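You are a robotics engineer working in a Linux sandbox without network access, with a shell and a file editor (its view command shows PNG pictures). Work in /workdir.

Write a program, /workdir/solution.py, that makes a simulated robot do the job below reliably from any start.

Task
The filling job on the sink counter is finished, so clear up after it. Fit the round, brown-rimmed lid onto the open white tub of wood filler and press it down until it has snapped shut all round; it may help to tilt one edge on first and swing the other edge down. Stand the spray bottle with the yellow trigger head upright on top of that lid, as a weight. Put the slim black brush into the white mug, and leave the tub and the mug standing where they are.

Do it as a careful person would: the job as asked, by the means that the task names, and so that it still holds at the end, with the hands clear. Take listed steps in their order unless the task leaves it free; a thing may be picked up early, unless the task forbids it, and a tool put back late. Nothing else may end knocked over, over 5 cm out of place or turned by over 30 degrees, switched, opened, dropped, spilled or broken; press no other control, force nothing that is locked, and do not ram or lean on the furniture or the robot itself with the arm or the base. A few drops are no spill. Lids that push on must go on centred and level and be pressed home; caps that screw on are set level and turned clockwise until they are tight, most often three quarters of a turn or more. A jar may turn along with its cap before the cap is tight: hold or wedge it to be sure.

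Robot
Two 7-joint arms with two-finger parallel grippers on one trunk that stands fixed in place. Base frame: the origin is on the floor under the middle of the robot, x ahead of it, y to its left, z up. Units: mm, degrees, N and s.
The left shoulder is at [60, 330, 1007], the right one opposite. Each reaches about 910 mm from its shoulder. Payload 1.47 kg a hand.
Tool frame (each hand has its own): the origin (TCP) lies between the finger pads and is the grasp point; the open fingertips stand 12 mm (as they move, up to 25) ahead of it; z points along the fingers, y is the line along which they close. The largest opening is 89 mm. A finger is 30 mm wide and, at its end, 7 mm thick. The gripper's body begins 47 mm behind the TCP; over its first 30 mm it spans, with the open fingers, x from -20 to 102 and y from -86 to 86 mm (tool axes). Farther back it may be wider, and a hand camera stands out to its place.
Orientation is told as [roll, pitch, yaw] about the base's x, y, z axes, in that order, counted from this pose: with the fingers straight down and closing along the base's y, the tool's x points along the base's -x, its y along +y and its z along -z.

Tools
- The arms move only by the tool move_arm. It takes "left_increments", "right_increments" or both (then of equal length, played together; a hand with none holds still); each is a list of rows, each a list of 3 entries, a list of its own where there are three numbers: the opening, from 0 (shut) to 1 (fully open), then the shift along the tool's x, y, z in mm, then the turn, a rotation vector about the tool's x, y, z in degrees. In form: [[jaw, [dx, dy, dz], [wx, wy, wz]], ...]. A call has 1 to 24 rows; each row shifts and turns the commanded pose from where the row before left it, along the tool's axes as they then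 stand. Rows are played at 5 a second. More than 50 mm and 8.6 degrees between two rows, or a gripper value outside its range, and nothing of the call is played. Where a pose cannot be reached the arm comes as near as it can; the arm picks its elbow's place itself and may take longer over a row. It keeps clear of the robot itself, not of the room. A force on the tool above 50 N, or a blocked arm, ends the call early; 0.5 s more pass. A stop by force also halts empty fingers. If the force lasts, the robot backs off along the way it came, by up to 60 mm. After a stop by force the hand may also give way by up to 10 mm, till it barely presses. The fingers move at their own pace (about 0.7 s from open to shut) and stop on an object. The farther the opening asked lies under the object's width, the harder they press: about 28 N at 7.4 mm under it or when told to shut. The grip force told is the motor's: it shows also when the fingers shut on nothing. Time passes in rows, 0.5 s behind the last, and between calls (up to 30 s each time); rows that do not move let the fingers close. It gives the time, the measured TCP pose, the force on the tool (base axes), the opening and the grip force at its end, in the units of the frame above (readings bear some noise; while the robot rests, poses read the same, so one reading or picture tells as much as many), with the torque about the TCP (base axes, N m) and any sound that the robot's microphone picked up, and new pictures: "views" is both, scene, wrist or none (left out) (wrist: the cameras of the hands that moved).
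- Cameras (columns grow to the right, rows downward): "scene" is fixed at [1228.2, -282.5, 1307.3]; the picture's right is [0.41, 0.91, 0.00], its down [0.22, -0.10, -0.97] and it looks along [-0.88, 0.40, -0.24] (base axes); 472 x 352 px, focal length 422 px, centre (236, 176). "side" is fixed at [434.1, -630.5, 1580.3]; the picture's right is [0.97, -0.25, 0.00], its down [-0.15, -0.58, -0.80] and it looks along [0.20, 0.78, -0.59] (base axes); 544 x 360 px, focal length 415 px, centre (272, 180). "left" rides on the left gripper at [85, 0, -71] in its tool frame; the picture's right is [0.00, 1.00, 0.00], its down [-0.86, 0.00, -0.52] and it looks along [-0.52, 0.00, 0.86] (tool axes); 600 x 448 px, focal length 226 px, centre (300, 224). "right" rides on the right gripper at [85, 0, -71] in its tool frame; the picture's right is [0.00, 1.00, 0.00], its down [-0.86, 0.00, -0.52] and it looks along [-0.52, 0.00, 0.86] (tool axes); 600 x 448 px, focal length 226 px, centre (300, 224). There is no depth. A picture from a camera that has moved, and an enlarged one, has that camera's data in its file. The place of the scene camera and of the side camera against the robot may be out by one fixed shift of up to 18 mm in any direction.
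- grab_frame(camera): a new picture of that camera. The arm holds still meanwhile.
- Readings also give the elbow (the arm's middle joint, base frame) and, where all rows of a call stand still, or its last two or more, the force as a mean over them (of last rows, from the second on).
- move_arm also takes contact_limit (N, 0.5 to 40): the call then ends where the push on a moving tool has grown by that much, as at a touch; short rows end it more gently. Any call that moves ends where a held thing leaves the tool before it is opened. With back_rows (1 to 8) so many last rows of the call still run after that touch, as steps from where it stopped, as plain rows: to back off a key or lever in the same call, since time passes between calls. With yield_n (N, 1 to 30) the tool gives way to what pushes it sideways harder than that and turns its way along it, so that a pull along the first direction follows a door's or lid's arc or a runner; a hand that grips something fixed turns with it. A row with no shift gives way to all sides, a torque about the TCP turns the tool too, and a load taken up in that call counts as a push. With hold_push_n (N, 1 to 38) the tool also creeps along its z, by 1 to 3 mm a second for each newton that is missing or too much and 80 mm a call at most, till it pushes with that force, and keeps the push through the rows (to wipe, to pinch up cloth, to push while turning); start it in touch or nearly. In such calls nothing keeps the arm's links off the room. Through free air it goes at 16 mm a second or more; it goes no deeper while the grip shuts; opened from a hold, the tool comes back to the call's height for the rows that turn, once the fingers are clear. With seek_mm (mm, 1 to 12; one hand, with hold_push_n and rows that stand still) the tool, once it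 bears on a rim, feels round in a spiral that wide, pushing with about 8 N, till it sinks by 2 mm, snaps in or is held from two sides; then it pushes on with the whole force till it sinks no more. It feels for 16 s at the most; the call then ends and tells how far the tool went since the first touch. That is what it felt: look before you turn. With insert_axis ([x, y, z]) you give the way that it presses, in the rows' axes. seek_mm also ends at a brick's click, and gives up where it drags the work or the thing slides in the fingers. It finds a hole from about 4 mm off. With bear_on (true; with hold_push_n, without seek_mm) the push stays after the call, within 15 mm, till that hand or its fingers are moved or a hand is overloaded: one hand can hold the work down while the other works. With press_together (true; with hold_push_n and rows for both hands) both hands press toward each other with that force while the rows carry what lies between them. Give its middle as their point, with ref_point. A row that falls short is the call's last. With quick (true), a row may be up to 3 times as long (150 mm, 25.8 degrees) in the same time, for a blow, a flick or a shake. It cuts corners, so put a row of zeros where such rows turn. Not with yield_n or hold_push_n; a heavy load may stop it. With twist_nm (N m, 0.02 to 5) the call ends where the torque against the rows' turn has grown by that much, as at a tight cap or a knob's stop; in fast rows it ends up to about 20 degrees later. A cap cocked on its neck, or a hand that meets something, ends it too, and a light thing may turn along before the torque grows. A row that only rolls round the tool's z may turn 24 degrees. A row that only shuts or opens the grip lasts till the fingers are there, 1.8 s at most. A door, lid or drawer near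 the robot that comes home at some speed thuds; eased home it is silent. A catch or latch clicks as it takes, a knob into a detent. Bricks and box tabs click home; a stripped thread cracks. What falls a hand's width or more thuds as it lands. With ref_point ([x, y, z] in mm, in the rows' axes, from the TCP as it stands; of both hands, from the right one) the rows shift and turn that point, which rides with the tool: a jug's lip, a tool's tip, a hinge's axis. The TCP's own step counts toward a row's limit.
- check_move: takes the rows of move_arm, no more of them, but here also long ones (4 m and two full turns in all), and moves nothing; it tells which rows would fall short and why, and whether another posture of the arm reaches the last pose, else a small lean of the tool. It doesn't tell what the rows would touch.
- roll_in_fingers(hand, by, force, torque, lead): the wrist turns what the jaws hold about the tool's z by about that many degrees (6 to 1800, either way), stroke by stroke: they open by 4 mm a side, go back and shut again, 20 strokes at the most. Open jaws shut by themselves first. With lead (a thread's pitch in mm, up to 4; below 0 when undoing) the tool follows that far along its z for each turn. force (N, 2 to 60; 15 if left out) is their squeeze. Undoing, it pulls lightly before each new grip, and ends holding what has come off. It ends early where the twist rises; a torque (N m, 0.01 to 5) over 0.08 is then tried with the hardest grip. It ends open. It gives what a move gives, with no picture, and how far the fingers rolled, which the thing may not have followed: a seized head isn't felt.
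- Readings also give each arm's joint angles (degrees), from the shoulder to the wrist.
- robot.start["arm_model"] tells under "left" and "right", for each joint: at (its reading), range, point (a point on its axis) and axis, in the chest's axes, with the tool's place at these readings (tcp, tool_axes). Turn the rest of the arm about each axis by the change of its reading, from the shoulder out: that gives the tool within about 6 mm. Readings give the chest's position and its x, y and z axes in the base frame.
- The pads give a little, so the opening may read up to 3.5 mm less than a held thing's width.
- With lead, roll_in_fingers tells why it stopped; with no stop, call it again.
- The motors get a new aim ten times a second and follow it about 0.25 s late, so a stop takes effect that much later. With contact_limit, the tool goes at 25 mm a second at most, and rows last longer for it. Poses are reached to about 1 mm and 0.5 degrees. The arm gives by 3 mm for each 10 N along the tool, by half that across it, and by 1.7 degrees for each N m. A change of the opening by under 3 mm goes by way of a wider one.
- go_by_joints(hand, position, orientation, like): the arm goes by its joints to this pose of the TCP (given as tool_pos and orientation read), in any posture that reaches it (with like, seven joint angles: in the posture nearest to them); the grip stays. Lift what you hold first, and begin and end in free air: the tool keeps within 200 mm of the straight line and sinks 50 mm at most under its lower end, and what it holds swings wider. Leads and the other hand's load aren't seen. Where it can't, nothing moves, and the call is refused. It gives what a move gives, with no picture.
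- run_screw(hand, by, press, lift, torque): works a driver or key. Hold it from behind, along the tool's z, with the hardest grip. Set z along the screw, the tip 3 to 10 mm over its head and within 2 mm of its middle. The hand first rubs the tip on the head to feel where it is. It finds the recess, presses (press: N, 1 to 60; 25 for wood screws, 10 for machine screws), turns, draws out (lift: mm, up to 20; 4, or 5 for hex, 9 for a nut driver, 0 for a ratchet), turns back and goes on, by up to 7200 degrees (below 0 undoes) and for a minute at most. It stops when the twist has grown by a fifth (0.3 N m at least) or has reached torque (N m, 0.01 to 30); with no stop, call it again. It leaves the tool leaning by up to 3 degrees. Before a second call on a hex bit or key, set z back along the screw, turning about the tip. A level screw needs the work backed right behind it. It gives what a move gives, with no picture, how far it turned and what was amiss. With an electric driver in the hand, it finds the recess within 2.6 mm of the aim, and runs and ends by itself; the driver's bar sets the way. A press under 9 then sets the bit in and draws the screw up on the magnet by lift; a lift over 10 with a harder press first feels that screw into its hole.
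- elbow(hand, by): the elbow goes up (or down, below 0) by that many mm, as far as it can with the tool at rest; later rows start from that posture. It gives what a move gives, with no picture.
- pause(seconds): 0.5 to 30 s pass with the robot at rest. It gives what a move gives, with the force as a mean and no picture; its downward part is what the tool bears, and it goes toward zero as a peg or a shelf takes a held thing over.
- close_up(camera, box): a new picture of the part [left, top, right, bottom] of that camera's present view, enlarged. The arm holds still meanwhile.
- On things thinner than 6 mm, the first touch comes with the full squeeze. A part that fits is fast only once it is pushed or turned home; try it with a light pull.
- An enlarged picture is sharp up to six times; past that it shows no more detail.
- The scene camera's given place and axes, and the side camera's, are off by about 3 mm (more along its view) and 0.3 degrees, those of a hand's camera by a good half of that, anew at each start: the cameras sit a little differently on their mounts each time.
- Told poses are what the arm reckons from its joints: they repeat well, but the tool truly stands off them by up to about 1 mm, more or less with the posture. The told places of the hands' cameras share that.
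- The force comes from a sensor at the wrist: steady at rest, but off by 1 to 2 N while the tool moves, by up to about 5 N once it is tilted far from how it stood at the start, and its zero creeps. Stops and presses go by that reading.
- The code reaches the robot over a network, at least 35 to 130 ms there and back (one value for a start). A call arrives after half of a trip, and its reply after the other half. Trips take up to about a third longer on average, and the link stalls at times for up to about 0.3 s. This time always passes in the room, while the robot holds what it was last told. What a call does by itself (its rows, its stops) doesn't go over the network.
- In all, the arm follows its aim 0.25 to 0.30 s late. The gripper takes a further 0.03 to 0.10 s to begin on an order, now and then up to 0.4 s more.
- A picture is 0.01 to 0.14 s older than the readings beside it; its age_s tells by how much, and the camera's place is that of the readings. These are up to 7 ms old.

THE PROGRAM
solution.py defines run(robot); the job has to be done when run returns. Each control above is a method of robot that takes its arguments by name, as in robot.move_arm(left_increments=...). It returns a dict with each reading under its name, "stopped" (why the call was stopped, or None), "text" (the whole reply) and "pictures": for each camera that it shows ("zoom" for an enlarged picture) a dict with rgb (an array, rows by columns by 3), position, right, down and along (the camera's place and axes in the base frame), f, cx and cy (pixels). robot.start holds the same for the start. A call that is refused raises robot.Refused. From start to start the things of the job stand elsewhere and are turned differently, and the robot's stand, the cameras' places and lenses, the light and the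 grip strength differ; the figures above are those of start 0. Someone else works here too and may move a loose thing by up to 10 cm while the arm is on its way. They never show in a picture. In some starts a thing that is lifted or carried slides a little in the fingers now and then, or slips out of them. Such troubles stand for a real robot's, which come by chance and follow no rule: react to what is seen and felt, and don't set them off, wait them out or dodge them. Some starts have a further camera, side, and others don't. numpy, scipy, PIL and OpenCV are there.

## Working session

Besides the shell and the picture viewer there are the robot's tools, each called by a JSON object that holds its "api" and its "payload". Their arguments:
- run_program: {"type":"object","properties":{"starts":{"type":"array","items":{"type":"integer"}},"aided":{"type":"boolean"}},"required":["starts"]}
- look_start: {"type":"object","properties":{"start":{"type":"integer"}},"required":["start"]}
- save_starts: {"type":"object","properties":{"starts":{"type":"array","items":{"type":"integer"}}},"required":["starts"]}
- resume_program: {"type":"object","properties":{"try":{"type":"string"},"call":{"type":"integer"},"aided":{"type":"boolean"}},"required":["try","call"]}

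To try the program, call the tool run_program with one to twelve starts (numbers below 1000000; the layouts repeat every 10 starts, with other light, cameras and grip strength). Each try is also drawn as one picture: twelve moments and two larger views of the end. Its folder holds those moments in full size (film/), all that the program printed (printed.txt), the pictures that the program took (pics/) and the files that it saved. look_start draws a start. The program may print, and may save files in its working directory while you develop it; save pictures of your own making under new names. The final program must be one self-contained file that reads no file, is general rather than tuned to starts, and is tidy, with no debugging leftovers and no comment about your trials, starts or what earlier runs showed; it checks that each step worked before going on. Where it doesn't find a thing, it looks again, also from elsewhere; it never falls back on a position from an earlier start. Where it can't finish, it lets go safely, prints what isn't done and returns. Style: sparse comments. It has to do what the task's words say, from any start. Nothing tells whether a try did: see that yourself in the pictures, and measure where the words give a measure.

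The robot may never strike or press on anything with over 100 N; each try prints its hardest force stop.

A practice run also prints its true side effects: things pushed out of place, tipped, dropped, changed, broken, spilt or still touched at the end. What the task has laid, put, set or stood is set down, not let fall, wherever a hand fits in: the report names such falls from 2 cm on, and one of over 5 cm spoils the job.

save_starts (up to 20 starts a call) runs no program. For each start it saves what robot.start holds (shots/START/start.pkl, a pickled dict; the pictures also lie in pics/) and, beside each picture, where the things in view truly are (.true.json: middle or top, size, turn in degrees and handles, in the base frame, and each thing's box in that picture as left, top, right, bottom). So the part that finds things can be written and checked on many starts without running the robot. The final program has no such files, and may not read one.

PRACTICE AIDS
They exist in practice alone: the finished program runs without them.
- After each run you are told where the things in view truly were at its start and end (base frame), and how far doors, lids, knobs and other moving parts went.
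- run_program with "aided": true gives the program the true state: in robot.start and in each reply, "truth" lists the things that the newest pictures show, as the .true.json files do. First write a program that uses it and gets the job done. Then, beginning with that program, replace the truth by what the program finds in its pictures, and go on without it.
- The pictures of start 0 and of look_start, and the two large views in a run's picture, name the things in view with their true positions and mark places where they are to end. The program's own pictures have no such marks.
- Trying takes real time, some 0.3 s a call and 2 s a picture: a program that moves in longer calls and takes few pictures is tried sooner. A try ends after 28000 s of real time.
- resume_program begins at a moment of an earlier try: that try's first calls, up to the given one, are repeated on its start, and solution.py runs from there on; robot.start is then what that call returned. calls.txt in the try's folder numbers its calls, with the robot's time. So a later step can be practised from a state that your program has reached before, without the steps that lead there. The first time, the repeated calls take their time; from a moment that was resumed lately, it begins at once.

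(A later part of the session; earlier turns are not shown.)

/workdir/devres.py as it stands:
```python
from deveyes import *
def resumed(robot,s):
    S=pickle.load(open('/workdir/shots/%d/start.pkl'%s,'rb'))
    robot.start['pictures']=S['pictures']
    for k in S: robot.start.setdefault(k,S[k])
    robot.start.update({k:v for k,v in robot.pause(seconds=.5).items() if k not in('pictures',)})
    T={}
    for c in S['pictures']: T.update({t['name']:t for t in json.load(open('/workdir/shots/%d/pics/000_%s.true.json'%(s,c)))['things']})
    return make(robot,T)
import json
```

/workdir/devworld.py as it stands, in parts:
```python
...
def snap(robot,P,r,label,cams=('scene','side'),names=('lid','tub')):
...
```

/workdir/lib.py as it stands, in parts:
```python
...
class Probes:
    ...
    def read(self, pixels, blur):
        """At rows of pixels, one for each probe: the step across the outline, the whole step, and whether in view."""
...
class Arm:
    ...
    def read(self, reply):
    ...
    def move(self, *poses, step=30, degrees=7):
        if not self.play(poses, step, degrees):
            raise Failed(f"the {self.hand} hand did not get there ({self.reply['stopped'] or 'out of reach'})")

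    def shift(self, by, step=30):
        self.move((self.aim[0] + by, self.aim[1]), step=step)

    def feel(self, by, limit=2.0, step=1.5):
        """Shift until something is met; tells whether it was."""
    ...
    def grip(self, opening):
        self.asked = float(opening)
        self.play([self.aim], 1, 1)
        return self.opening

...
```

```bash
cd /workdir && cat src/c_vision.py src/c_zcounter.py; cat devworld.py deveyes.py sol_dev.py solution.py; ls runs
```

```text
# ---------------------------------------------------------------- vision

# Weights of log brightness, redness and yellowness.
TINTS = {"dark": (-0.7, 0, 0), "brown": (-0.3, 0.9, 0.4), "tan": (0, 1.0, 1.0), "yellow": (0, 0.3, 0.7),
         "blue": (-0.9, 0, -0.6), "light": (1.0, 0, 0)}
ROUGHNESS = {"yellow": 1.6, "dark": 0.7}  # mm by which the outlines may miss edges of these tints


class View:
    """A picture with its camera; doubt is how far that camera may stand from where it is told to."""

    def __init__(self, picture, camera=None, doubt=2.0):
        self.camera, self.doubt = camera, doubt
        self.eye = np.asarray(picture["position"], float)
        self.axes = np.array([picture["right"], picture["down"], picture["along"]], float)
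        self.f, self.centre = picture["f"], np.array([picture["cx"], picture["cy"]], float)
        self.rgb, self.size = picture["rgb"], np.array(picture["rgb"].shape[1::-1])
        self.nearest = np.full(self.rgb.shape[:2], 1e4, np.float32)

    def image(self):
        red, green, blue = np.moveaxis(np.log(self.rgb.astype(np.float32) + 6), -1, 0)
        return np.dstack([(red + green + blue) / 3, red - green, green - blue])

    def pixels(self, points):
        x, y, depth = (points @ axis - self.eye @ axis for axis in self.axes)
        gain = self.f / np.maximum(depth, 10)
        return np.stack([np.where(depth > 10, x * gain + self.centre[0], -1e4), y * gain + self.centre[1]], -1)

    def scale(self, point):
        """Pixels a millimetre."""
        return self.f / max(10.0, (point - self.eye) @ self.axes[2])

    def hide(self, solids):
        """Note where these convex solids cover the picture, and how near they are."""
        for solid in sorted(solids, key=lambda solid: -np.linalg.norm(solid - self.eye, axis=1).min()):
            seen = (solid - self.eye) @ self.axes.T
            if (seen[:, 2] > 10).mean() > 0.5:
                pixels = np.clip(seen[:, :2] / np.maximum(seen[:, 2:], 5) * self.f + self.centre, -2e4, 2e4)
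                cv2.fillConvexPoly(self.nearest, cv2.convexHull(pixels.astype(np.int32)), np.linalg.norm(seen, axis=1).min())

    @functools.lru_cache(24)
    def steps(self, tint, blur):
        """The tint's step across each pixel, along columns and rows."""
        smooth = cv2.GaussianBlur(cv2.transform(self.image, np.float32([TINTS[tint]])), (0, 0), blur)
        return cv2.merge([cv2.Sobel(smooth, -1, *order, scale=0.31 * math.hypot(blur, 0.8)) for order in ((1, 0), (0, 1))])

    def plan(self, middle, reach, cell):
        """The brightness of the level plane through middle as seen from above, and where it is in view."""
        steps = np.arange(-round(reach / cell), round(reach / cell) + 1) * cell
        places = middle + np.stack([*np.meshgrid(steps, steps, indexing="ij"), np.zeros((len(steps),) * 2)], -1)
        smooth = cv2.GaussianBlur(self.image[..., 0], (0, 0), max(0.4, 0.45 * cell * self.scale(middle)))
        found = look_up(np.dstack([smooth, self.nearest]), self.pixels(places))
        return found[..., 0], found[..., 1] > np.linalg.norm(places - self.eye, axis=2)


def look_up(image, pixels):
    return cv2.remap(image, (pixels - 0.5).astype(np.float32), None, cv2.INTER_LINEAR, borderValue=0)


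# An outline is a list of edges as they show from an eye, all in the thing's own axes. An edge is (points along it,
# a point on the side where the tint is stronger, the tint, how far it lies from the points away from that side).

def arc(eye, radius, height, first, last, step=15):
    """Points on a level circle, between these bearings counted from the eye's."""
    angles = np.radians(azimuth(eye) + np.linspace(first, last, round((last - first) / step) + 1))
    return np.stack([radius * np.cos(angles), radius * np.sin(angles), np.full(len(angles), height)], 1)


def flanks(eye, radius, low, high, tint, count, top_radius=None):
    """The two sides of an upright cylinder or cone."""
    graze = math.degrees(math.acos(min(0.99, radius / length(eye[:2]))))
    ends = zip(*(arc(eye, r, h, -graze, graze, 2 * graze) for r, h in ((radius, low), (top_radius or radius, high))))
    return [(np.linspace(a, b, count), UP * (low + high) / 2, tint, 0) for a, b in ends]


def lid_outline(eye):
    middle, near, far = UP * LID_H / 2, (-67, 67), (105, 255)
    edges = [(arc(eye, LID_R - 0.2, LID_H - 0.5, *(far if eye[2] > LID_H else near)), middle, "brown", 0),
             (arc(eye, LID_R, 0.7, *(near if eye[2] > 0 else far)), middle, "brown", 0)]
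    if eye[2] > LID_H + 0.2 * length(eye[:2]):
        label = arc(eye, LABEL_R, LABEL_H, 0, 345)
        edges.append((label, label * [1.1, 1.1, 1], "brown", 0))
    return edges + flanks(eye, LID_R, 2, LID_H - 2.5, "brown", 2)


def wall_outline(eye):
    """The tub's white sides and the brown band round its foot."""
    bottom, top = arc(eye, *BAND[0], -66, 66, 11), arc(eye, *BAND[1], -66, 66, 22)
    return [(bottom, bottom + UP, "brown", 0), (top, top - UP, "brown", 0)] + flanks(eye, 52.2, 50, 74, "light", 4, 53.6)


def tub_outline(eye):
    def within(points, radius, height):
        crossing = points + (eye - points) * ((height - points[:, 2]) / (eye[2] - points[:, 2]))[:, None]
        return points[np.hypot(crossing[:, 0], crossing[:, 1]) < radius - 1.5]

    edges = wall_outline(eye) + flanks(eye, TUB_R, TUB_H - 6, TUB_H - 2, "light", 2)
    if eye[2] > TUB_H + 5:
        filler, lip = within(arc(eye, *FILLER, 5, 355, 10), *LIP), within(arc(eye, *LIP, -85, 85, 10), *FILLER)
        edges += [(points, points * [0.9, 0.9, 1], "tan", 0) for points in (filler, lip) if len(points) > 1]
    return edges


def shut_outline(eye):
    """The lid on the tub, from the lid's foot."""
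    drop = UP * (SHUT_H - LID_H)
    return lid_outline(eye) + [(points - drop, side - drop, *rest) for points, side, *rest in wall_outline(eye + drop)]


def mug_outline(eye):
    """The blue line of the rim, and the white body."""
    rim, foot = arc(eye, *MUG_RIM, 0, 345), arc(eye, *MUG_FOOT, -72, 72, 12)
    edges = [(rim, rim * [grow, grow, 1], "blue", 1.7) for grow in (0.9, 1.1)]
    return edges + [(foot, foot + UP, "light", 0)] + flanks(eye, MUG_FOOT[0] + 0.5, 8, 58, "light", 7)


def bottle_outline(eye):
    """The yellow head, whose trigger points along x, and the black collar under it."""
    corners = np.array([[x, y, h] for x, h in HEAD for y in (-11, 11)])
    ray = unit(UP * 270 - eye)
    plane = tool_axes(ray, UP + [0.01, 0, 0])[:, :2]
    flat = (corners - eye) @ plane / ((corners - eye) @ ray)[:, None]
    hull = corners[cv2.convexHull(flat.astype(np.float32), returnPoints=False)[:, 0]]
    edges = [(np.linspace(a, b, 2 + round(length((b - a) @ plane) / 7) + 1)[1:-1], UP * 270, "yellow", 0)
             for a, b in zip(hull, np.roll(hull, 1, 0)) if length((b - a) @ plane) > 11]
    radius, low, high = COLLAR
    foot = arc(eye, radius, low, -60, 60, 20)
    return edges + [(foot, foot + UP, "dark", 0)] + flanks(eye, radius, low + 3, high - 3, "dark", 4)


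def brush_outline(eye):
    """The brush lies along x with its head forward and its bristles to the right."""
    end, neck, edges = BRUSH_L / 2, BRUSH_L / 2 - BRUSH_HEAD, []
    along, aside = np.eye(3)[:2]
    for side, last in ((1, end - 4), (-1, neck - 8)):
        shaft = np.linspace(5 - end, last, round((last + end) / 9))[:, None] * along
        edges.append((shaft, shaft - aside * side, "dark", BRUSH_R - 0.3))
    tips = np.linspace([neck + 5, -BRISTLES, 0], [end - 5, -BRISTLES, 0], 5)
    edges.append((tips, tips + aside, "dark", 1.0))
    for x, first, last, inward in ((-end, 2, -2, 1), (end, 2, -13, -1), (neck, -8, -14, 1)):
        points = np.linspace([x, first, 0], [x, last, 0], 3)
        edges.append((points, points + along * inward, "dark", 3 * abs(unit(eye)[0])))
    return edges


def shaft_outline(eye, first, last):
    """A stretch of the brush's shaft, which runs along x."""
    shaft = np.linspace([first, 0, 0], [last, 0, 0], round((last - first) / 6))
    return [(shaft, shaft + unit(np.cross(eye, [side, 0, 0])), "dark", BRUSH_R - 0.3) for side in (1, -1)]


class Probes:
    """Points on an outline in one view, with the way across it in the picture."""

    def __init__(self, view, outline, pose):
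        self.view, (origin, axes) = view, pose
        local, normals, self.tints, offsets = [], [], [], []
        for points, side, tint, offset in outline((view.eye - origin) @ axes):
            pixels = view.pixels(origin + points @ axes.T)
            normal = np.gradient(pixels, axis=0)[:, ::-1] * [1, -1]
            normal /= np.linalg.norm(normal, axis=1, keepdims=True) + 1e-9
            normal *= np.sign(np.sum(normal * (view.pixels(origin + side @ axes.T) - pixels), 1))[:, None]
            local, normals = local + [points], normals + [normal]
            self.tints, offsets = self.tints + [tint] * len(points), offsets + [offset] * len(points)
        self.local, self.normals, self.offsets = np.vstack(local), np.vstack(normals), np.array(offsets, float)
        self.points = origin + self.local @ axes.T
        middle = self.points.mean(0)
        self.scale, self.range = view.scale(middle), length(middle - view.eye)
        self.noise = np.hypot(0.6, np.array([ROUGHNESS.get(tint, 0.4) for tint in self.tints]) * self.scale)

    def read(self, pixels, blur):
        """At rows of pixels, one for each probe: the step across the outline, the whole step, and whether in view."""
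        blur, found = min(max(0.8, 1.25 ** round(math.log(blur, 1.25))), 18), np.empty(pixels.shape, np.float32)
        for tint in set(self.tints):
            chosen = np.array(self.tints) == tint
            found[:, chosen] = look_up(self.view.steps(tint, blur), pixels[:, chosen])
        across = found[..., 0] * self.normals[:, 0] + found[..., 1] * self.normals[:, 1]
        return across, np.sqrt(found[..., 0] ** 2 + found[..., 1] ** 2), look_up(self.view.nearest, pixels) > self.range

    def place(self, points, blur):
        """Where the edges show at this blur; those of a thin line spread with it."""
        spread = np.where(self.offsets > 1.5, np.maximum(self.offsets * self.scale, 1.1 * blur), self.offsets * self.scale)
        return self.view.pixels(points) - self.normals * spread[:, None]

    def score(self, shifts, cell):
        """For each shift of the thing, how well the probes agree in sum, and how many are in view."""
        blur = max(0.8, 0.55 * cell * self.scale)
        across, whole, seen = self.read(self.place(shifts[:, None] + self.points, blur), blur)
        agree = across * np.abs(across) / ((whole + 0.1) * (whole + 1e-3))
        return (agree * seen).sum(1) / len(self.local), seen.mean(1)

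    def measure(self, reach):
        """How many pixels off each probe the nearest fitting edge is, how clear it is, and which are in view."""
        reach = max(reach * self.scale, 2.5 * self.noise.max(), 2.0)
        blur, steps = max(0.8, min(reach / 4, 0.5 * self.scale + reach / 10)), np.linspace(-reach, reach, 21)
        across, whole, seen = self.read(self.place(self.points, blur) + steps[:, None, None] * self.normals, blur)
        worth = np.maximum(across, 0) ** 3 / (whole ** 2 + 1e-6) * (1 - 0.6 * (steps[:, None] / reach) ** 2)
        best, each = worth[1:-1].argmax(0) + 1, np.arange(len(self.local))
        before, peak, after = (across[best + k, each] for k in (-1, 0, 1))
        bend = np.minimum(before + after - 2 * peak, -1e-6)
        off = steps[best] + np.clip((before - after) / (2 * bend), -1.5, 1.5) * (steps[1] - steps[0])
        clear = np.clip(worth[best, each] / 0.15 - 0.2, 0, 1) * (peak > 0.9 * np.maximum(before, after))
        return off, clear * seen.all(0), seen.all(0)


def search(views, outline, middle, reach, turns=(0,), cell=4.0, allowed=None):
    """The likeliest places on the level plane round middle: (score, place, turn, each view's shift), best first."""
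    tile = 33
    count = max(1, round(2 * reach / cell / tile))
    tile = math.ceil(2 * reach / cell / count)
    steps = (np.arange(count * tile) - (count * tile - 1) / 2) * cell
    places = middle + np.stack([*np.meshgrid(steps, steps, indexing="ij"), np.zeros((len(steps),) * 2)], -1)
    wanted = np.ones(places.shape[:2], bool) if allowed is None else allowed(places)
    sums, seen = np.zeros((2, len(views), len(turns)) + places.shape[:2], np.float32)
    tiles = [np.s_[i:i + tile, j:j + tile] for i, j in itertools.product(range(0, len(steps), tile), repeat=2)]
    for (v, view), part, (t, degrees) in itertools.product(enumerate(views), tiles, enumerate(turns)):
        centre = places[part].mean((0, 1))
        border = view.size / 2 + (tile * cell + 100) * view.scale(centre)
        if wanted[part].any() and np.all(np.abs(view.pixels(centre) - view.size / 2) < border):
            probes = Probes(view, outline, (centre, turn(UP, degrees)))
            sums[v, t][part][wanted[part]], seen[v, t][part][wanted[part]] = probes.score(places[part][wanted[part]] - centre, cell)
    slack = [round(1.5 * view.doubt / cell + 0.2) for view in views]
    merit = sums - 0.2 * seen
    total = sum(ndimage.maximum_filter(merit[v], (1, 2 * k + 1, 2 * k + 1)) * 0.8 + merit[v] * 0.2 for v, k in enumerate(slack))
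    total = np.where(wanted, total, -9)
    peaks = []
    for _ in range(3):
        t, i, j = np.unravel_index(total.argmax(), total.shape)
        if total[t, i, j] <= 0:
            break
        shifts = []
        for v, k in enumerate(slack):
            part = np.s_[max(i - k, 0):i + k + 1, max(j - k, 0):j + k + 1]
            near = places[part].reshape(-1, 3) - places[i, j]
            shifts.append(near[(merit[v, t][part].ravel() - 0.002 * np.linalg.norm(near, axis=1)).argmax()])
        peaks.append((total[t, i, j], places[i, j], turns[t], np.array(shifts)))
        total[:, np.linalg.norm(places - places[i, j], axis=2) < 25] = -9
    return peaks


def fit(views, parts, start, doubts, shifts, reaches=(6, 4, 2.5, 1.5, 1.5)):
    """Fit outlines to the edges in all views at once, each view with a shift of its own.

    parts(x) gives the outlines with their poses. Gives x, the shifts, and for each view and outline the shares of the
    probes that are in view and that lie on an edge.
    """
    n = len(start)
    x = np.concatenate([start, np.ravel(shifts)]).astype(float)
    prior = np.concatenate([start, np.zeros(3 * len(views))])
    stiffness = np.concatenate([doubts, np.repeat([view.doubt for view in views], 3)]) ** -2.0
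    for reach in reaches:
        normal, pull, shares = np.diag(stiffness), stiffness * (prior - x), []
        nudged = [parts(x[:n] + 0.01 * step) for step in np.eye(n)]
        for v, view in enumerate(views):
            own = slice(n + 3 * v, n + 3 * v + 3)
            for k, (outline, (origin, axes)) in enumerate(parts(x[:n])):
                probes = Probes(view, outline, (origin + x[own], axes))
                off, clear, seen = probes.measure(reach)
                base = view.pixels(probes.points)
                slope = np.stack([np.sum((view.pixels(probes.points + step * 0.01) - base) * probes.normals, 1) / 0.01
                                  for step in np.eye(3)], 1)
                rows = np.zeros((len(off), len(x)))
                rows[:, own] = slope
                for i, moved in enumerate(nudged):
                    motion = moved[k][1][0] - origin + probes.local @ (moved[k][1][1] - axes).T
                    rows[:, i] = np.sum(slope * motion, 1) / 0.01
                noise = probes.noise
                weight = clear / (noise ** 2 * (1 + (off / np.maximum(1.4 * noise, 0.4 * reach * probes.scale)) ** 2)) * 25 / len(off)
                normal += rows.T @ (rows * weight[:, None])
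                pull += rows.T @ (weight * off)
                shares.append((seen.mean(), np.mean(clear * (np.abs(off) < 1.7 * noise))))
        x += np.linalg.solve(normal, pull)
    return x[:n], x[n:].reshape(-1, 3), np.reshape(shares, (len(views), -1, 2))


def counter_lines():
    """Points on the counter's edges, the way across in which they get lighter, and their weights."""
    lines = [(Counter.EDGE * 10, Counter.EDGE * (Counter.EDGE_LENGTH - 10), Counter.INWARD, 1.0),
             (at((Counter.SINK_U + 4, 50), 0), at((Counter.SINK_U + 4, 560), 0), heading(0), 0.8),
             (at((Counter.SINK_U - 3, 50), 0), at((Counter.SINK_U - 3, 560), 0), heading(180), 0.5),
             (at((110, Counter.SINK_V + 2), 0), at((400, Counter.SINK_V + 2), 0), heading(90), 0.5)]
    points, normals = [], []
    for a, b, normal, weight in lines:
        n = round(length(b - a) / 12)
        points.append(np.linspace(a, b, n))
        normals.append(np.tile(normal * weight, (n, 1)))
    return np.vstack(points)[:, :2], np.vstack(normals)[:, :2]


def slope_map(views, middle, reach, cell, blur):
    """Mean over the views of the clipped brightness slope on the plane."""
    total, count = 0.0, 0.5
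    for view in views:
        brightness, seen = view.plan(middle, reach, cell)
        slope = np.dstack(np.gradient(cv2.GaussianBlur(brightness, (0, 0), blur / cell))) * blur / cell
        slope /= np.linalg.norm(slope, axis=2, keepdims=True) + 0.06
        seen = cv2.erode(seen.astype(np.float32), np.ones((7, 7)))[..., None]
        total, count = total + slope * seen, count + seen
    return total / np.sqrt(count)


def find_counter(views, middle, things):
    """Search for the counter's edges in the plane through middle, such that it bears the things."""
    points, normals = counter_lines()
    cell, reach = 5.0, 900.0
    slopes = slope_map(views, middle, reach, cell, 5.0)
    n, span = round(reach / cell), 130
    steps = np.arange(-span, span + 1) * cell
    corners = middle + np.stack([*np.meshgrid(steps, steps, indexing="ij"), np.zeros((len(steps),) * 2)], -1)
    slopes = np.pad(slopes, ((span, span), (span, span), (0, 0))).astype(np.float32)
    best = (-np.inf, None)
    for degrees in np.arange(-180, 180, 1.0):
        probe = Counter(np.zeros(3), degrees)
        allowed = probe.inset(-corners) < -150
        if not allowed.any():
            continue
        for thing in things:
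            allowed &= probe.margin(thing - corners) > -10
        if not allowed.any():
            continue
        rows, columns = np.nonzero(allowed)
        spin = probe.axes[:2, :2]
        shifts = np.round(points @ spin.T / cell).astype(int) + n
        found = slopes[rows[:, None] + shifts[:, 0], columns[:, None] + shifts[:, 1]]
        scores = np.einsum("ijk,jk->i", found, normals @ spin.T)
        i = scores.argmax()
        if scores[i] > best[0]:
            best = (scores[i], Counter(corners[rows[i], columns[i]], degrees))
    return best[1]


def fit_counter(views, counter):
    """Refine the counter's place on sharper edges."""
    points, normals = counter_lines()
    middle, reach, cell = counter.corner + counter.axes @ [0, 280, 0], 520.0, 1.5
    pivot = np.array([-80.0, 200.0])
    for blur, span in ((4.0, 8.0), (2.0, 3.0)):
        slopes = slope_map(views, middle, reach, cell, blur)

        def moved(x):
            spin = turn(UP, counter.degrees + x[2] / 5)
            return Counter(counter.corner + (counter.axes - spin) @ at(pivot, 0) + at(x, 0), counter.degrees + x[2] / 5)

        def misfit(x):
            trial = moved(x)
            spin = trial.axes[:2, :2]
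            index = ((points @ spin.T + (trial.corner - middle)[:2]) / cell + round(reach / cell)).T
            found = np.stack([ndimage.map_coordinates(slopes[..., k], index, order=1) for k in (0, 1)], 1)
            return -np.sum(found * (normals @ spin.T)) / len(points)

        start = min(itertools.product(np.linspace(-span, span, 5), repeat=3), key=lambda x: misfit(np.array(x)))
        simplex = np.array(start) + np.vstack([np.zeros(3), np.eye(3) * 1.5])
        found = optimize.minimize(misfit, start, method="Nelder-Mead", options={"initial_simplex": simplex, "xatol": 0.1})
        counter = moved(found.x)
    return counter
from lib import *
CORN={0:(435,-319),1:(432,-385),2:(405,-359),3:(400,-355),4:(94,-535),5:(403,-356),6:(403,-354),7:(470,-357),8:(372,-390),9:(401,-356)}
BOT={0:(662,207),1:(617,182),2:(611,188),3:(572,175),4:(615,-320),5:(624,175),6:(630,169),7:(695,175),8:(590,138),9:(578,181)}
NAMES={'lid':'lid','tub':'wood filler tub','mug':'enamel mug','bottle':'spray bottle of green cleaner','brush':'black detail brush'}
def set_truth(room,T):
    for k,n in NAMES.items():
        if n in T:
            room.things[k]=at(T[n]['centre'],T[n]['foot_top_z'][0])
            if k=='mug': room.things[k]-=heading(T[n]['yaw'])*15
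            if k=='brush': room.brush_axis=heading(T[n]['yaw']); room.things[k][2]=950; room.things[k]+=np.cross(UP,room.brush_axis)*6.8-room.brush_axis*3.5
def make(robot,T):
    room=Room(); b=np.array(T[NAMES['bottle']]['centre'][:2])
    k=min(BOT,key=lambda k:length(b-BOT[k]))
    room.counter=Counter(at(CORN[k],945),-90.2 if k==4 else -45.2); set_truth(room,T)
    arms=[Arm(robot,room,h) for h in HANDS]; arms[0].other,arms[1].other=arms[1],arms[0]
    return room,arms
class Fake:
    def __init__(s,start): s.start=start
def park(arm):
    sg=1 if arm.hand=='left' else -1
    q,ok=arm.chain.solve(arm.posture[None],np.array([200,sg*480,1300.]),turn(UP,sg*30)@TOOL_DOWN,30)
    arm.posture=q[0]; p,R=arm.chain.forward(q)[:2]; arm.pos,arm.rot=p[0],R[0]; arm.aim=(p[0],R[0])
import devlib
np.set_printoptions(precision=1,suppress=True)
def tr(reply): return {t['name']:t for t in reply['truth']}
def ring(c,r,n=12): return np.array([c+heading(a)*r for a in np.arange(0,360,360/n)])
def snap(robot,P,r,label,cams=('scene','side'),names=('lid','tub')):
    for c in cams:
        if c in robot.start['pictures']:
            pic=robot.start['pictures'][c]; u=devlib.proj(pic,P); H,W=pic['rgb'].shape[:2]; s=pic['f']*r/((np.asarray(P)-pic['position'])@pic['along'])
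            sx=min(s*W/H,W/2); sy=sx*H/W
            cx=np.clip(u[0],sx,W-sx); cy=np.clip(u[1],sy,H-sy)
            rep=robot.close_up(camera=c,box=[int(cx-sx),int(cy-sy),int(cx+sx),int(cy+sy)])
    T=tr(rep)
    print(label,[(n,T[NAMES[n]]['centre'],T[NAMES[n]]['tilt'],T[NAMES[n]]['foot_top_z']) for n in names if NAMES[n] in T])
    return T
def extra(rep):
    return [l for l in rep['text'].split('\n') if not l.startswith(('left_','right_','clock','chest','left joints','right joints'))]
def rest(arm):
    sg=1 if arm.hand=='left' else -1
    begin([Way(arm,[Stop(np.array([x,sg*y,1300.]),turn(UP,sg*yaw)@TOOL_DOWN,arm.asked)]) for x in (200,280) for y in (330,420,500) for yaw in (0,30)],'rest',25)
def tip_ways(arms,points,lift=35,touch=('lid',)):
    ways=[]
    for arm in arms:
        out=unit(at(points[0]-arm.chain.shoulder,0))
        for lean in (0,15,30):
            for yaw in range(-90,91,30):
                R=turn(np.cross(UP,out),-lean)@turn(UP,azimuth(out)+yaw)@TOOL_DOWN
                low=max(np.array([[x,y,24.8] for x in(-15,15) for y in (-7,7)])@-R[2]); off=-R[:,2]*24.8; off[2]=low
                st=[Stop(points[0]+off+UP*lift,R,0)]+[Stop(p+off,R,0,touch) for p in points]+[Stop(points[-1]+off+UP*lift,R,0,touch)]
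                ways.append(Way(arm,st,lean*.3+abs(yaw)*.03,off=off))
    return ways
from devworld import *
import lib,pickle,os
SIZE={'lid':(59,10),'tub':(55,89),'mug':(42,80),'bottle':(44,297),'brush':(75,10)}
class TruthEyes(Eyes):
    n=0
    def state(self):
        return {h:dict(pos=a.pos,rot=a.rot,opening=a.opening,posture=a.posture,load=a.load and (a.load.name,a.load.points)) for h,a in self.arms.items()}
    def dump(self,label,pics,T):
        self.n+=1
        for p in pics.values():
            p['rgb']=cv2.imencode('.png',p['rgb'])[1]
        pickle.dump(dict(label=label,pics=pics,truth=T,arms=self.state(),things=dict(self.room.things),axis=self.room.brush_axis),open('look_%03d.pkl'%self.n,'wb'))
    def shoot(self,name,cams=None,margin=25):
        foot=self.room.things[name]; r,h=SIZE[name]
        for a in self.arms.values():
            if a.load and a.load.name==name:
                P=a.pos+a.load.points@a.rot.T; foot=at(P.mean(0),P[:,2].min()); h=max(h,P[:,2].max()-foot[2])
        pts=np.vstack([ring(foot+UP*z,r+margin) for z in (-10,h+10)]); pics={}; T={}
        for c in cams or self.first:
            rep=self.zoom(c,pts)
            if rep: pics[c]=dict(rep['pictures']['zoom']); T.update(tr(rep))
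        self.dump(name if margin<50 else 'wide_'+name,pics,T); return T
    def check(self,name):
        T=self.shoot(name); t=T.get(NAMES[name])
        if not t: print('unseen',name); return False
        old=self.room.things[name]
        for a in self.arms.values():
            if a.load and a.load.name==name: print('  in hand',name,(np.array(t['centre'])-a.pos)@a.rot)
        if not any(a.load and a.load.name==name for a in self.arms.values()):
            set_truth(self.room,{NAMES[name]:t})
            if name=='lid' and t['centre'][2]>1000: self.room.things[name][2]=t['centre'][2]-5
        print('  %.0f saw'%max(a.reply['clock'] for a in self.arms.values()),name,t['centre'],'tilt',t['tilt'],'yaw',t['yaw'],t['foot_top_z'],'moved %.0f'%length(old-self.room.things[name]))
        return True
    find=check
    def held_lid(self,arm):
        rep=self.robot.grab_frame(camera=arm.hand); T=tr(rep)
        self.dump('pair',{arm.hand:dict(rep['pictures'][arm.hand])},T)
        P=np.vstack([arm.pos+arm.load.points@arm.rot.T]+[ring(self.room.things['tub']+UP*z,62) for z in (0,89)])
        rep=self.zoom(arm.hand,P); T.update(tr(rep)); self.dump('pair',{arm.hand:dict(rep['pictures']['zoom'])},T)
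        set_truth(self.room,{NAMES['tub']:T[NAMES['tub']]})
        m=(np.array(T['lid']['centre'])-arm.pos)@arm.rot; print('  in hand',m,'tilt',T['lid']['tilt'])
        droop=T['lid']['tilt']; m[2]+=62*(1-math.cos(math.radians(droop))); m[1]=PINCH[1]
        return m,droop
    def held_brush(self,arm):
        T=self.shoot('brush'); t=T.get(NAMES['brush'])
        if t: print('  brush in hand',(np.array(t['centre'])-arm.pos)@arm.rot,'expected',arm.load.points[3],t['tilt'],t['foot_top_z'],'ends expected z',(arm.pos+arm.load.points[[0,-1]]@arm.rot.T)[:,2])
    def full(self,label):
        pics={};T={}
        for c in self.first:
            rep=self.robot.grab_frame(camera=c); pics[c]=dict(rep['pictures'][c]); T.update(tr(rep))
        self.dump(label,pics,T)
def dev_run(robot):
    lib.Eyes=TruthEyes
    job=Job(robot); T=tr(robot.start); room,_=make(robot,T); job.room.counter=room.counter; set_truth(job.room,T)
    pickle.dump({k:v for k,v in robot.start.items() if k!='pictures'},open('start.pkl','wb'))
    job.eyes.dump('start',{c:dict(p) for c,p in robot.start['pictures'].items()},T)
    counter,things=job.room.counter,dict(job.things); job.room.counter=None; job.things.clear()
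    for pair in ((-55,35),(10,-25)):
        for a,b in zip(job.arms,pair): job.glance(a,b); print('glance',a.hand,b,azimuth(a.rot@CAMERA_AXES[2]),a.pos)
        job.eyes.full('survey')
    job.room.counter=counter; job.things.update(things)
    job.withdraw(); job.eyes.full('watch')
    for n in job.things: job.eyes.shoot(n,margin=125)
    try:
        for step in (job.close_tub,job.stand_bottle,job.stow_brush):
            job.persist(step,3); print(step.__name__,'done',max(a.reply['clock'] for a in job.arms))
    except Failed as e: print('GAVE UP',e)
    job.eyes.full('end')
import sys
sys.path.insert(0,'/workdir')
from devlog import dev_run
def run(robot):
    dev_run(robot)
import sys
sys.path.insert(0,'/workdir')
from devres import *
def run(robot):
    room,arms=resumed(robot,1)
    a=arms[0]; a.asked=0; a.aim=(a.pos,a.rot)
    def say():
        rep=robot.close_up(camera='side',box=[150,0,420,180]); t=tr(rep)[NAMES['bottle']]; a.read(rep)
        print('%.1f'%rep['clock'],a.pos,a.opening,rep['right_grasp_force'],a.force,a.moment,'rel',t['centre']-a.pos,t['tilt'],t['yaw'])
    say(); a.shift(-room.counter.axes[:,1]*15+UP*15,step=5); say()
    for i in range(14):
        a.shift(UP*8,step=8); say()
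002_start3
003_start3
004_start7
005_start7
006_start7
007_start12
007_start7
008_start7
009_start7
010_start7
011_start7
012_start7
013_start7
014_start7
015_start0
015_start7
016_start0
017_start0
018_start0
019_start0
020_start0
021_start0
022_start1
022_start2
022_start3
022_start4
022_start5
023_start10
023_start17
023_start4
023_start6
023_start8
023_start9
024_start4
025_start20
025_start21
025_start24
025_start27
026_start21
026_start22
026_start24
026_start27
026_start33
026_start35
027_start21
028_start21
029_start21
```

View /workdir/start0/pics/000_scene.png

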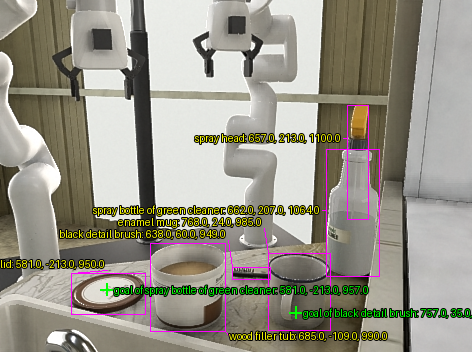

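```bash
cd /workdir && sed -n 245,275p runs/026_start21/calls.txt | cut -c1-220; grep -n "" runs/026_start21/log.txt | sed -n 30,70p | cut -c1-220
cat > solution.py <<'E'
import sys
sys.path.insert(0,'/workdir')
from devres import *
def run(robot):
    room,arms=resumed(robot,1)
    a=arms[0]; a.asked=0; a.aim=(a.pos,a.rot)
    def say():
        rep=robot.close_up(camera='side',box=[150,0,420,180]); t=tr(rep)[NAMES['bottle']]; rep=a.reply
        print('%.1f'%rep['clock'],a.pos,a.opening,rep['right_grasp_force'],a.force,a.moment,'rel',t['centre']-a.pos,t['tilt'],t['yaw'])
    say(); a.shift(-room.counter.axes[:,1]*15+UP*15,step=5); say()
    for i in range(14):
        a.shift(UP*8,step=8); say()
E
```

```text
245 284.2 s close_up
246 284.3 s close_up
247 284.4 s close_up
248 284.5 s close_up
249 285.9 s pause
250 287.7 s move_arm
251 289.3 s move_arm
252 291.1 s move_arm
253 292.3 s pause
254 293.5 s move_arm
255 294.7 s pause
256 295.9 s pause
257 297.1 s move_arm
258 302.5 s move_arm
259 304.0 s move_arm
260 305.2 s move_arm
261 307.6 s move_arm
262 309.4 s go_by_joints
263 311.0 s go_by_joints
264 312.7 s go_by_joints
265 314.4 s go_by_joints
266 314.5 s close_up
267 314.6 s close_up
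268 314.8 s close_up
269 314.9 s close_up
270 315.1 s close_up
271 315.3 s close_up
272 315.4 s close_up
273 315.5 s close_up
274 315.7 s close_up
275 315.8 s close_up
30:  180s #153 L22 lid 16 [ 685.  -176.  1027.3] moved 2 merit 0.38 sc27/77 le38/100 si44/62 err [ 0. -2. -5.] tilt 4 0.1s
31:  189s #159 L23 lid 16 [ 676.7 -173.7 1027.3] moved 10 merit 1.40 sc69/76 le88/100 si53/62 err [-0.3 -0.7 -2. ] 0.1s
32:  189s #163 L24 lid 130 [ 676.9 -174.1 1027.3] moved 9 merit 1.48 sc90/100 ri0/0 le87/100 si49/62 err [-0.1 -1.1 -2. ] 0.5s
33:  189s #166 L25 lid 16 [ 676.7 -173.6 1027.3] moved 1 merit 1.39 sc71/76 le88/100 si50/62 err [-0.3 -0.6 -2. ] 0.1s
34:  196s #173 L26 lid 16 [ 676.3 -173.  1027.3] moved 1 merit 1.78 sc68/75 ri59/96 le88/100 si70/92 err [-0.7 -0.  -2. ] 0.2s
35:>> 217s #185 rim [93.4 92.7 92.7 93.5]
36:    heard 188  snap
37:>> 256s #214 pressed [91.9 91.7 91.8 91.7 91.8] [1, 0]
38:  260s #220 L27 lid 16 [ 677.4 -173.5 1027.3] moved 1 merit 2.17 sc71/75 ri82/100 le88/100 si87/100 err [-0.6 -0.5 -1. ] 0.2s
39:  260s #224 L28 bottle 16 [616.1 182.5 944.8] moved 2 merit 1.72 sc74/100 ri70/100 le46/100 si99/100 err [-0.9  0.5 -0.2] 0.2s
40:  276s #232 L29 bottle 16 [616.1 184.2 944.8] moved 2 merit 1.70 sc77/100 ri66/100 le46/100 si100/100 err [-0.9  2.2 -0.2] 0.2s
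41:  279s #238 L30 bottle 16 [616.2 184.1 944.8] moved 0 merit 1.67 sc76/100 ri60/100 le49/100 si100/100 err [-0.8  2.1 -0.2] 0.2s
42:  282s #243 L31 bottle 16 [616.8 182.9 944.8] moved 1 merit 1.73 sc71/100 ri61/95 le58/100 si100/100 err [-0.2  0.9 -0.2] 0.2s
43:  284s #248 L32 bottle 16 [616.6 184.6 944.8] moved 1 merit 1.62 sc76/100 ri51/81 le47/100 si100/100 err [-0.4  2.6 -0.2] 0.2s
44:>> 292s #253 swing [ 1.5 14.8  0. ] True 42.9
45:>> 295s #255 swing [ 5.9 21.7  0. ] True 42.9
46:>> 295s #255 the bottle has slid in the fingers
47:  314s #269 L33 lid 16 [ 677.3 -173.1 1027.3] moved 0 merit 2.18 sc71/76 ri82/100 le88/100 si88/100 err [-0.7 -0.1 -1. ] 0.2s
48:  314s #273 L34 bottle 16 None None  0.1s
49:  314s #277 L35 bottle 130 [ 719.   140.8 1036.8] moved 112 merit 0.09 sc8/76 ri47/66 le0/9 si10/100 err [ -4.  180.8  91.8] 2.0s
50:  314s #281 L36 bottle 16 None None  0.1s
51:  314s #285 L37 bottle 380 [722.5 -38.2 944.8] moved 180 merit 2.11 sc93/100 ri90/100 le58/100 si88/100 err [-0.5  1.8 -0.2] 7.8s
52:  314s #289 L38 bottle 16 [721.9 -39.9 944.8] moved 2 merit 1.78 sc79/100 ri58/100 le59/100 si100/100 err [-1.1  0.1 -0.2] 0.2s
53:>> 314s #289 no free way to the bottle
54:  314s #293 L39 lid 16 [ 677.4 -173.3 1027.3] moved 0 merit 2.18 sc72/76 ri82/100 le88/100 si87/100 err [-0.6 -0.3 -1. ] 0.2s
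55:  314s #297 L40 bottle 16 [721.9 -40.  944.8] moved 0 merit 1.75 sc75/100 ri60/100 le59/100 si100/100 err [-1.1  0.  -0.2] 0.2s
56:>> 314s #297 no free way to the bottle
57:  314s #301 L41 lid 16 [ 677.2 -173.3 1027.3] moved 0 merit 2.18 sc72/76 ri82/100 le88/100 si87/100 err [-0.8 -0.3 -1. ] 0.1s
58:  314s #305 L42 bottle 16 [721.8 -40.1 944.8] moved 0 merit 1.74 sc75/100 ri58/100 le60/100 si100/100 err [-1.2 -0.1 -0.2] 0.2s
59:>> 314s #305 no free way to the bottle
60:  314s #309 L43 lid 16 [ 677.2 -173.3 1027.3] moved 0 merit 2.18 sc71/76 ri82/100 le88/100 si88/100 err [-0.8 -0.3 -1. ] 0.1s
61:  314s #313 L44 bottle 16 [721.7 -40.  944.8] moved 0 merit 1.77 sc75/100 ri60/100 le61/100 si100/100 err [-1.3 -0.  -0.2] 0.1s
62:>> 314s #313 no free way to the bottle
63:  314s #317 L45 lid 16 [ 677.2 -173.3 1027.3] moved 0 merit 2.18 sc72/76 ri82/100 le88/100 si88/100 err [-0.8 -0.3 -1. ] 0.2s
64:  314s #321 L46 bottle 16 [721.7 -40.1 944.8] moved 0 merit 1.77 sc75/100 ri60/100 le61/100 si100/100 err [-1.3 -0.1 -0.2] 0.1s
65:>> 314s #321 no free way to the bottle
66:>> 314s #321 Not done: the bottle is not on the lid.
67:  314s #325 L47 mug 16 None None  0.0s
68:  314s #329 L48 mug 130 [815.  -57.5 944.8] moved 123 merit 1.62 sc92/100 ri44/46 le41/45 si61/65 err [-1.3 -0.5 -0.2] 0.3s
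69:  314s #333 L49 mug 16 [814.9 -57.5 944.8] moved 0 merit 1.49 sc78/88 ri44/46 le38/45 si65/78 err [-1.4 -0.4 -0.2] 0.1s
70:  314s #337 L50 brush 16 [563.6 -25.  949.5] moved 1 merit 1.92 sc60/100 ri87/100 le80/100 si78/85 err [ 0.2  1.3 -0.5] yaw 1 0.4s
```

{"api": "resume_program", "payload": {"try": "026_start21", "call": 250, "aided": true}}

```text
start 21: the program ran to its end; ended at 304 s after 32 calls; force stops 0; side effects: spray bottle is still touched; picture: runs/030_start21/film.png
truly, at the start (base frame, mm): wood filler tub middle [685.0, -174.0, 990.0], turned -143.0 degrees; spray bottle of green cleaner middle [617.0, 182.0, 1064.0], turned -45.0 degrees; lid middle [535.0, -238.0, 950.0], turned -45.0 degrees; black detail brush middle [571.0, -26.0, 949.0], turned 65.0 degrees; enamel mug middle [723.0, -1.0, 985.0], turned -45.0 degrees; spray trigger middle [597.0, 202.0, 1196.0], turned to -0.0 degrees (shut 0.0, open 18.0); spray head middle [612.0, 187.0, 1100.0], turned -45.0 degrees
truly, at the end (base frame, mm): wood filler tub middle [678.0, -173.0, 990.0], turned -143.0 degrees; spray bottle of green cleaner middle [605.0, 174.0, 1190.0], turned -49.0 degrees; lid middle [678.0, -173.0, 1033.0], turned -45.0 degrees; black detail brush middle [571.0, -26.0, 949.0], turned 65.0 degrees; enamel mug middle [723.0, -1.0, 985.0], turned -45.0 degrees; spray trigger middle [586.0, 195.0, 1322.0], turned to -0.0 degrees (shut 0.0, open 18.0); spray head middle [600.0, 179.0, 1226.0], turned -49.0 degrees
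truly, parts that move: spray trigger turns from 0 (shut) to 18 (open) degrees: -0 at the start, -0 to -0 on the way, -0 at the end
288.8 [ 610.4  175.2 1129. ] 49.5 27.3 [ 0.2 -0.2  0.7] [-50.  70. -70.] rel [  5.6   8.8 -65. ] 0 -46.0
290.5 [ 599.8  164.6 1143.6] 48.4 24.5 [-0.3  0.1 -5.1] [-130.   90.  -70.] rel [  5.2   8.4 -66.6] 0 -49.0
291.4 [ 600.3  165.1 1151.7] 48.4 24.2 [-0.2  0.  -5.1] [-140.   90.  -40.] rel [  4.7   8.9 -65.7] 0 -49.0
292.4 [ 599.9  164.8 1159. ] 48.4 24.5 [-0.3  0.3 -5.1] [-100.   90.  -70.] rel [  5.1   8.2 -66. ] 0 -49.0
293.3 [ 600.2  165.1 1167.7] 48.4 24.7 [-0.3  0.  -5.3] [-110.   70.  -60.] rel [  4.8   8.9 -65.7] 0 -49.0
294.2 [ 599.5  165.1 1175.6] 48.4 24.7 [-0.2  0.2 -4.8] [-150.  110.  -60.] rel [  5.5   8.9 -66.6] 0 -49.0
295.1 [ 600.6  164.9 1184. ] 48.4 24.2 [-0.1  0.  -5.3] [-110.   70.  -30.] rel [  5.4   9.1 -67. ] 0 -49.0
296.0 [ 600.7  165.3 1191.9] 48.4 24.3 [-0.3 -0.1 -5.3] [-110.   70.  -50.] rel [  5.3   8.7 -65.9] 0 -49.0
297.0 [ 600.2  165.1 1200.4] 48.4 24.1 [-0.3  0.1 -5.1] [-120.   70.  -60.] rel [  5.8   8.9 -66.4] 0 -49.0
297.9 [ 599.6  164.6 1207.1] 48.4 24.9 [-0.1 -0.1 -5. ] [-130.   90.  -20.] rel [  5.4   8.4 -66.1] 0 -49.0
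298.8 [ 600.1  165.1 1215.8] 48.4 24.8 [-0.3  0.  -5.3] [-100.   70.  -50.] rel [  4.9   8.9 -66.8] 0 -49.0
299.8 [ 600.7  165.1 1223.3] 48.4 25.2 [ 0.   0.  -5.5] [-90.  60. -20.] rel [  5.3   8.9 -66.3] 0 -49.0
300.7 [ 600.2  165.3 1231.1] 48.4 24.5 [-0.1  0.2 -5.3] [-110.   70.  -70.] rel [  4.8   8.7 -66.1] 0 -49.0
301.6 [ 599.5  165.3 1240. ] 48.4 24.9 [ 0.   0.1 -5.1] [-110.   80.  -30.] rel [  5.5   8.7 -66. ] 0 -49.0
302.5 [ 600.7  165.  1247.8] 48.4 25.2 [-0.2 -0.1 -5.3] [-100.   60.  -30.] rel [  5.3   9.  -65.8] 0 -49.0
303.4 [ 600.   164.6 1255.9] 48.4 24.8 [-0.1  0.2 -5.1] [-110.   80.  -40.] rel [  5.    9.4 -65.9] 0 -49.0
```

```bash
cd /workdir && cat > solution.py <<'E'
import sys
sys.path.insert(0,'/workdir')
from devres import *
def run(robot):
    room,arms=resumed(robot,1)
    a=arms[0]; a.asked=0; a.aim=(a.pos,a.rot)
    def say(l,pic=False):
        rep=a.read(robot.pause(seconds=.5))
        if pic: T=snap(robot,a.pos+UP*20,75,l,names=())
        else: T=tr(robot.close_up(camera='side',box=[150,0,420,180]))
        t=T[NAMES['bottle']]
        print(l,'%.1f'%rep['clock'],a.pos,a.opening,rep['right_grasp_force'],a.force,a.moment,'at',t['centre'],'rel',t['centre']-a.pos,t['tilt'],t['yaw'],t['foot_top_z'])
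    print(a.rot)
    say('slid',True)
    a.move((at((599.8,164.6),a.pos[2]),a.rot)); say('back')
    print(a.feel(-UP*140,3.0,3.0)); say('met',True)
    for i in range(3):
        a.shift(-UP*2); say('lower')
    a.grip(52); say('open52',True)
    for i in range(4):
        a.shift(-UP*5); say('lower')
    a.grip(76); say('open76',True)
E
```

```text
(no output)
```

{"api": "resume_program", "payload": {"try": "026_start21", "call": 256, "aided": true}}

```text
start 21: the program ran to its end; ended at 330 s after 41 calls; force stops 0; side effects: none; picture: runs/031_start21/film.png
truly, at the start (base frame, mm): wood filler tub middle [685.0, -174.0, 990.0], turned -143.0 degrees; spray bottle of green cleaner middle [617.0, 182.0, 1064.0], turned -45.0 degrees; lid middle [535.0, -238.0, 950.0], turned -45.0 degrees; black detail brush middle [571.0, -26.0, 949.0], turned 65.0 degrees; enamel mug middle [723.0, -1.0, 985.0], turned -45.0 degrees; spray trigger middle [597.0, 202.0, 1196.0], turned to -0.0 degrees (shut 0.0, open 18.0); spray head middle [612.0, 187.0, 1100.0], turned -45.0 degrees
truly, at the end (base frame, mm): wood filler tub middle [678.0, -173.0, 990.0], turned -143.0 degrees; spray bottle of green cleaner middle [606.0, 179.0, 1064.0], turned -50.0 degrees; lid middle [678.0, -173.0, 1033.0], turned -45.0 degrees; black detail brush middle [571.0, -26.0, 949.0], turned 65.0 degrees; enamel mug middle [723.0, -1.0, 985.0], turned -45.0 degrees; spray head middle [601.0, 185.0, 1100.0], turned -50.0 degrees; spray trigger middle [588.0, 202.0, 1196.0], turned to -0.0 degrees (shut 0.0, open 18.0)
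truly, parts that move: spray trigger turns from 0 (shut) to 18 (open) degrees: -0 at the start, -0 to -0 on the way, -0 at the end
[[-0.   0.8  0.5]
 [ 0.  -0.5  0.8]
 [ 1.   0.   0. ]]
slid []
slid 298.1 [ 599.6  165.1 1245.2] 42.9 27.4 [-0.2 -0.1 -5. ] [-200.   90.  -30.] at [605.0, 181.0, 1144.0] rel [   5.4   15.9 -101.2] 2 -51.0 [1023.0, 1264.0]
back 300.2 [ 599.6  165.1 1245.3] 42.9 27.8 [-0.2  0.1 -5. ] [-210.   90.  -50.] at [605.0, 181.0, 1144.0] rel [   5.4   15.9 -101.3] 2 -51.0 [1023.0, 1264.0]
True
met []
met 308.5 [ 599.6  164.5 1167. ] 42.9 27.5 [ 0.1  0.1 -3.9] [-120.  -20.    0.] at [605.0, 181.0, 1065.0] rel [   5.4   16.5 -102. ] 2 -51.0 [945.0, 1186.0]
lower 310.6 [ 599.3  164.7 1166.9] 42.9 27.6 [-0.6  0.3  3. ] [-140.  -50.   10.] at [605.0, 181.0, 1065.0] rel [   5.7   16.3 -101.9] 2 -50.0 [945.0, 1186.0]
lower 312.6 [ 599.3  164.9 1166.7] 42.9 26.8 [-0.7  1.   5.7] [-80. -60.  10.] at [605.0, 181.0, 1065.0] rel [   5.7   16.1 -101.7] 2 -50.0 [945.0, 1186.0]
lower 314.6 [ 599.1  165.2 1166.4] 42.9 27.8 [-0.8  1.   7.6] [ -90. -120.   10.] at [605.0, 181.0, 1065.0] rel [   5.9   15.8 -101.4] 2 -50.0 [945.0, 1186.0]
open52 []
open52 317.7 [ 599.1  165.9 1165.4] 51.5 0.2 [ 0.   0.2 -3.2] [-190.   50.  -30.] at [603.0, 182.0, 1064.0] rel [   3.9   16.1 -101.4] 1 -50.0 [945.0, 1184.0]
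lower 320.6 [ 600.5  164.2 1155.3] 51.5 0.2 [-1.1  0.5  0.6] [-70.  40. -10.] at [605.0, 180.0, 1064.0] rel [  4.5  15.8 -91.3] 0 -50.0 [945.0, 1183.0]
lower 322.6 [ 600.   164.4 1150.3] 51.5 0.3 [-0.8  0.3  0.8] [-90.  70. -60.] at [605.0, 180.0, 1064.0] rel [  5.   15.6 -86.3] 0 -50.0 [945.0, 1183.0]
lower 324.6 [ 599.7  164.6 1145.4] 51.5 0.9 [-1.3  0.9  0.9] [-60.  70. -30.] at [605.0, 180.0, 1064.0] rel [  5.3  15.4 -81.4] 0 -50.0 [945.0, 1183.0]
lower 326.6 [ 600.5  164.3 1139.7] 51.5 0.3 [-1.2  0.8  0.5] [-90.  80. -40.] at [606.0, 179.0, 1064.0] rel [  5.5  14.7 -75.7] 0 -50.0 [945.0, 1183.0]
open76 []
open76 329.6 [ 600.6  164.2 1140.9] 75.7 0.1 [ 0.  -0.1  0.7] [-80.  60. -10.] at [606.0, 179.0, 1064.0] rel [  5.4  14.8 -76.9] 0 -50.0 [945.0, 1183.0]
```

```bash
cd /workdir && ls runs/031_start21/pics | grep png; cat mont.py; python -c "
import cv2,glob,numpy as np
fs=sorted(f for f in glob.glob('runs/031_start21/pics/*.png'))
ims=[(f,cv2.imread(f)) for f in fs]
for f,i in ims: print(f,i.shape)
"
```

```text
288_zoom.png
289_zoom.png
292_zoom.png
296_zoom.png
297_zoom.png
301_zoom.png
304_zoom.png
307_zoom.png
310_zoom.png
311_zoom.png
314_zoom.png
317_zoom.png
320_zoom.png
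323_zoom.png
327_zoom.png
328_zoom.png
import sys
from PIL import Image, ImageDraw
import os
def mont(files,out,cols=4,w=None):
    ims=[Image.open(f).convert('RGB') for f in files]
    W=w or max(i.width for i in ims)
    ims=[i.resize((W,int(i.height*W/i.width)),Image.LANCZOS) if w else i for i in ims]
    H=max(i.height for i in ims)
    cols=min(cols,len(ims))
    M=Image.new('RGB',(W*cols,H*((len(ims)+cols-1)//cols)))
    for k,i in enumerate(ims):
        ImageDraw.Draw(i).text((3,3),'/'.join(files[k].split('/')[-3::2]),fill=(255,255,0))
        M.paste(i,((k%cols)*W,(k//cols)*H))
    M.save(out)
if __name__=='__main__':
    cols=int(sys.argv[1]); w=int(sys.argv[2]) or None
    mont(sys.argv[3:],'/workdir/pics/m.png',cols,w)
runs/031_start21/pics/288_zoom.png (352, 472, 3)
runs/031_start21/pics/289_zoom.png (360, 544, 3)
runs/031_start21/pics/292_zoom.png (360, 544, 3)
runs/031_start21/pics/296_zoom.png (352, 472, 3)
runs/031_start21/pics/297_zoom.png (360, 544, 3)
runs/031_start21/pics/301_zoom.png (360, 544, 3)
runs/031_start21/pics/304_zoom.png (360, 544, 3)
runs/031_start21/pics/307_zoom.png (360, 544, 3)
runs/031_start21/pics/310_zoom.png (352, 472, 3)
runs/031_start21/pics/311_zoom.png (360, 544, 3)
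runs/031_start21/pics/314_zoom.png (360, 544, 3)
runs/031_start21/pics/317_zoom.png (360, 544, 3)
runs/031_start21/pics/320_zoom.png (360, 544, 3)
runs/031_start21/pics/323_zoom.png (360, 544, 3)
runs/031_start21/pics/327_zoom.png (352, 472, 3)
runs/031_start21/pics/328_zoom.png (360, 544, 3)
```

```bash
cd /workdir && P=runs/031_start21/pics; python mont.py 4 400 $P/288_zoom.png $P/296_zoom.png $P/310_zoom.png $P/327_zoom.png $P/289_zoom.png $P/297_zoom.png $P/311_zoom.png $P/328_zoom.png
```

```text
(no output)
```

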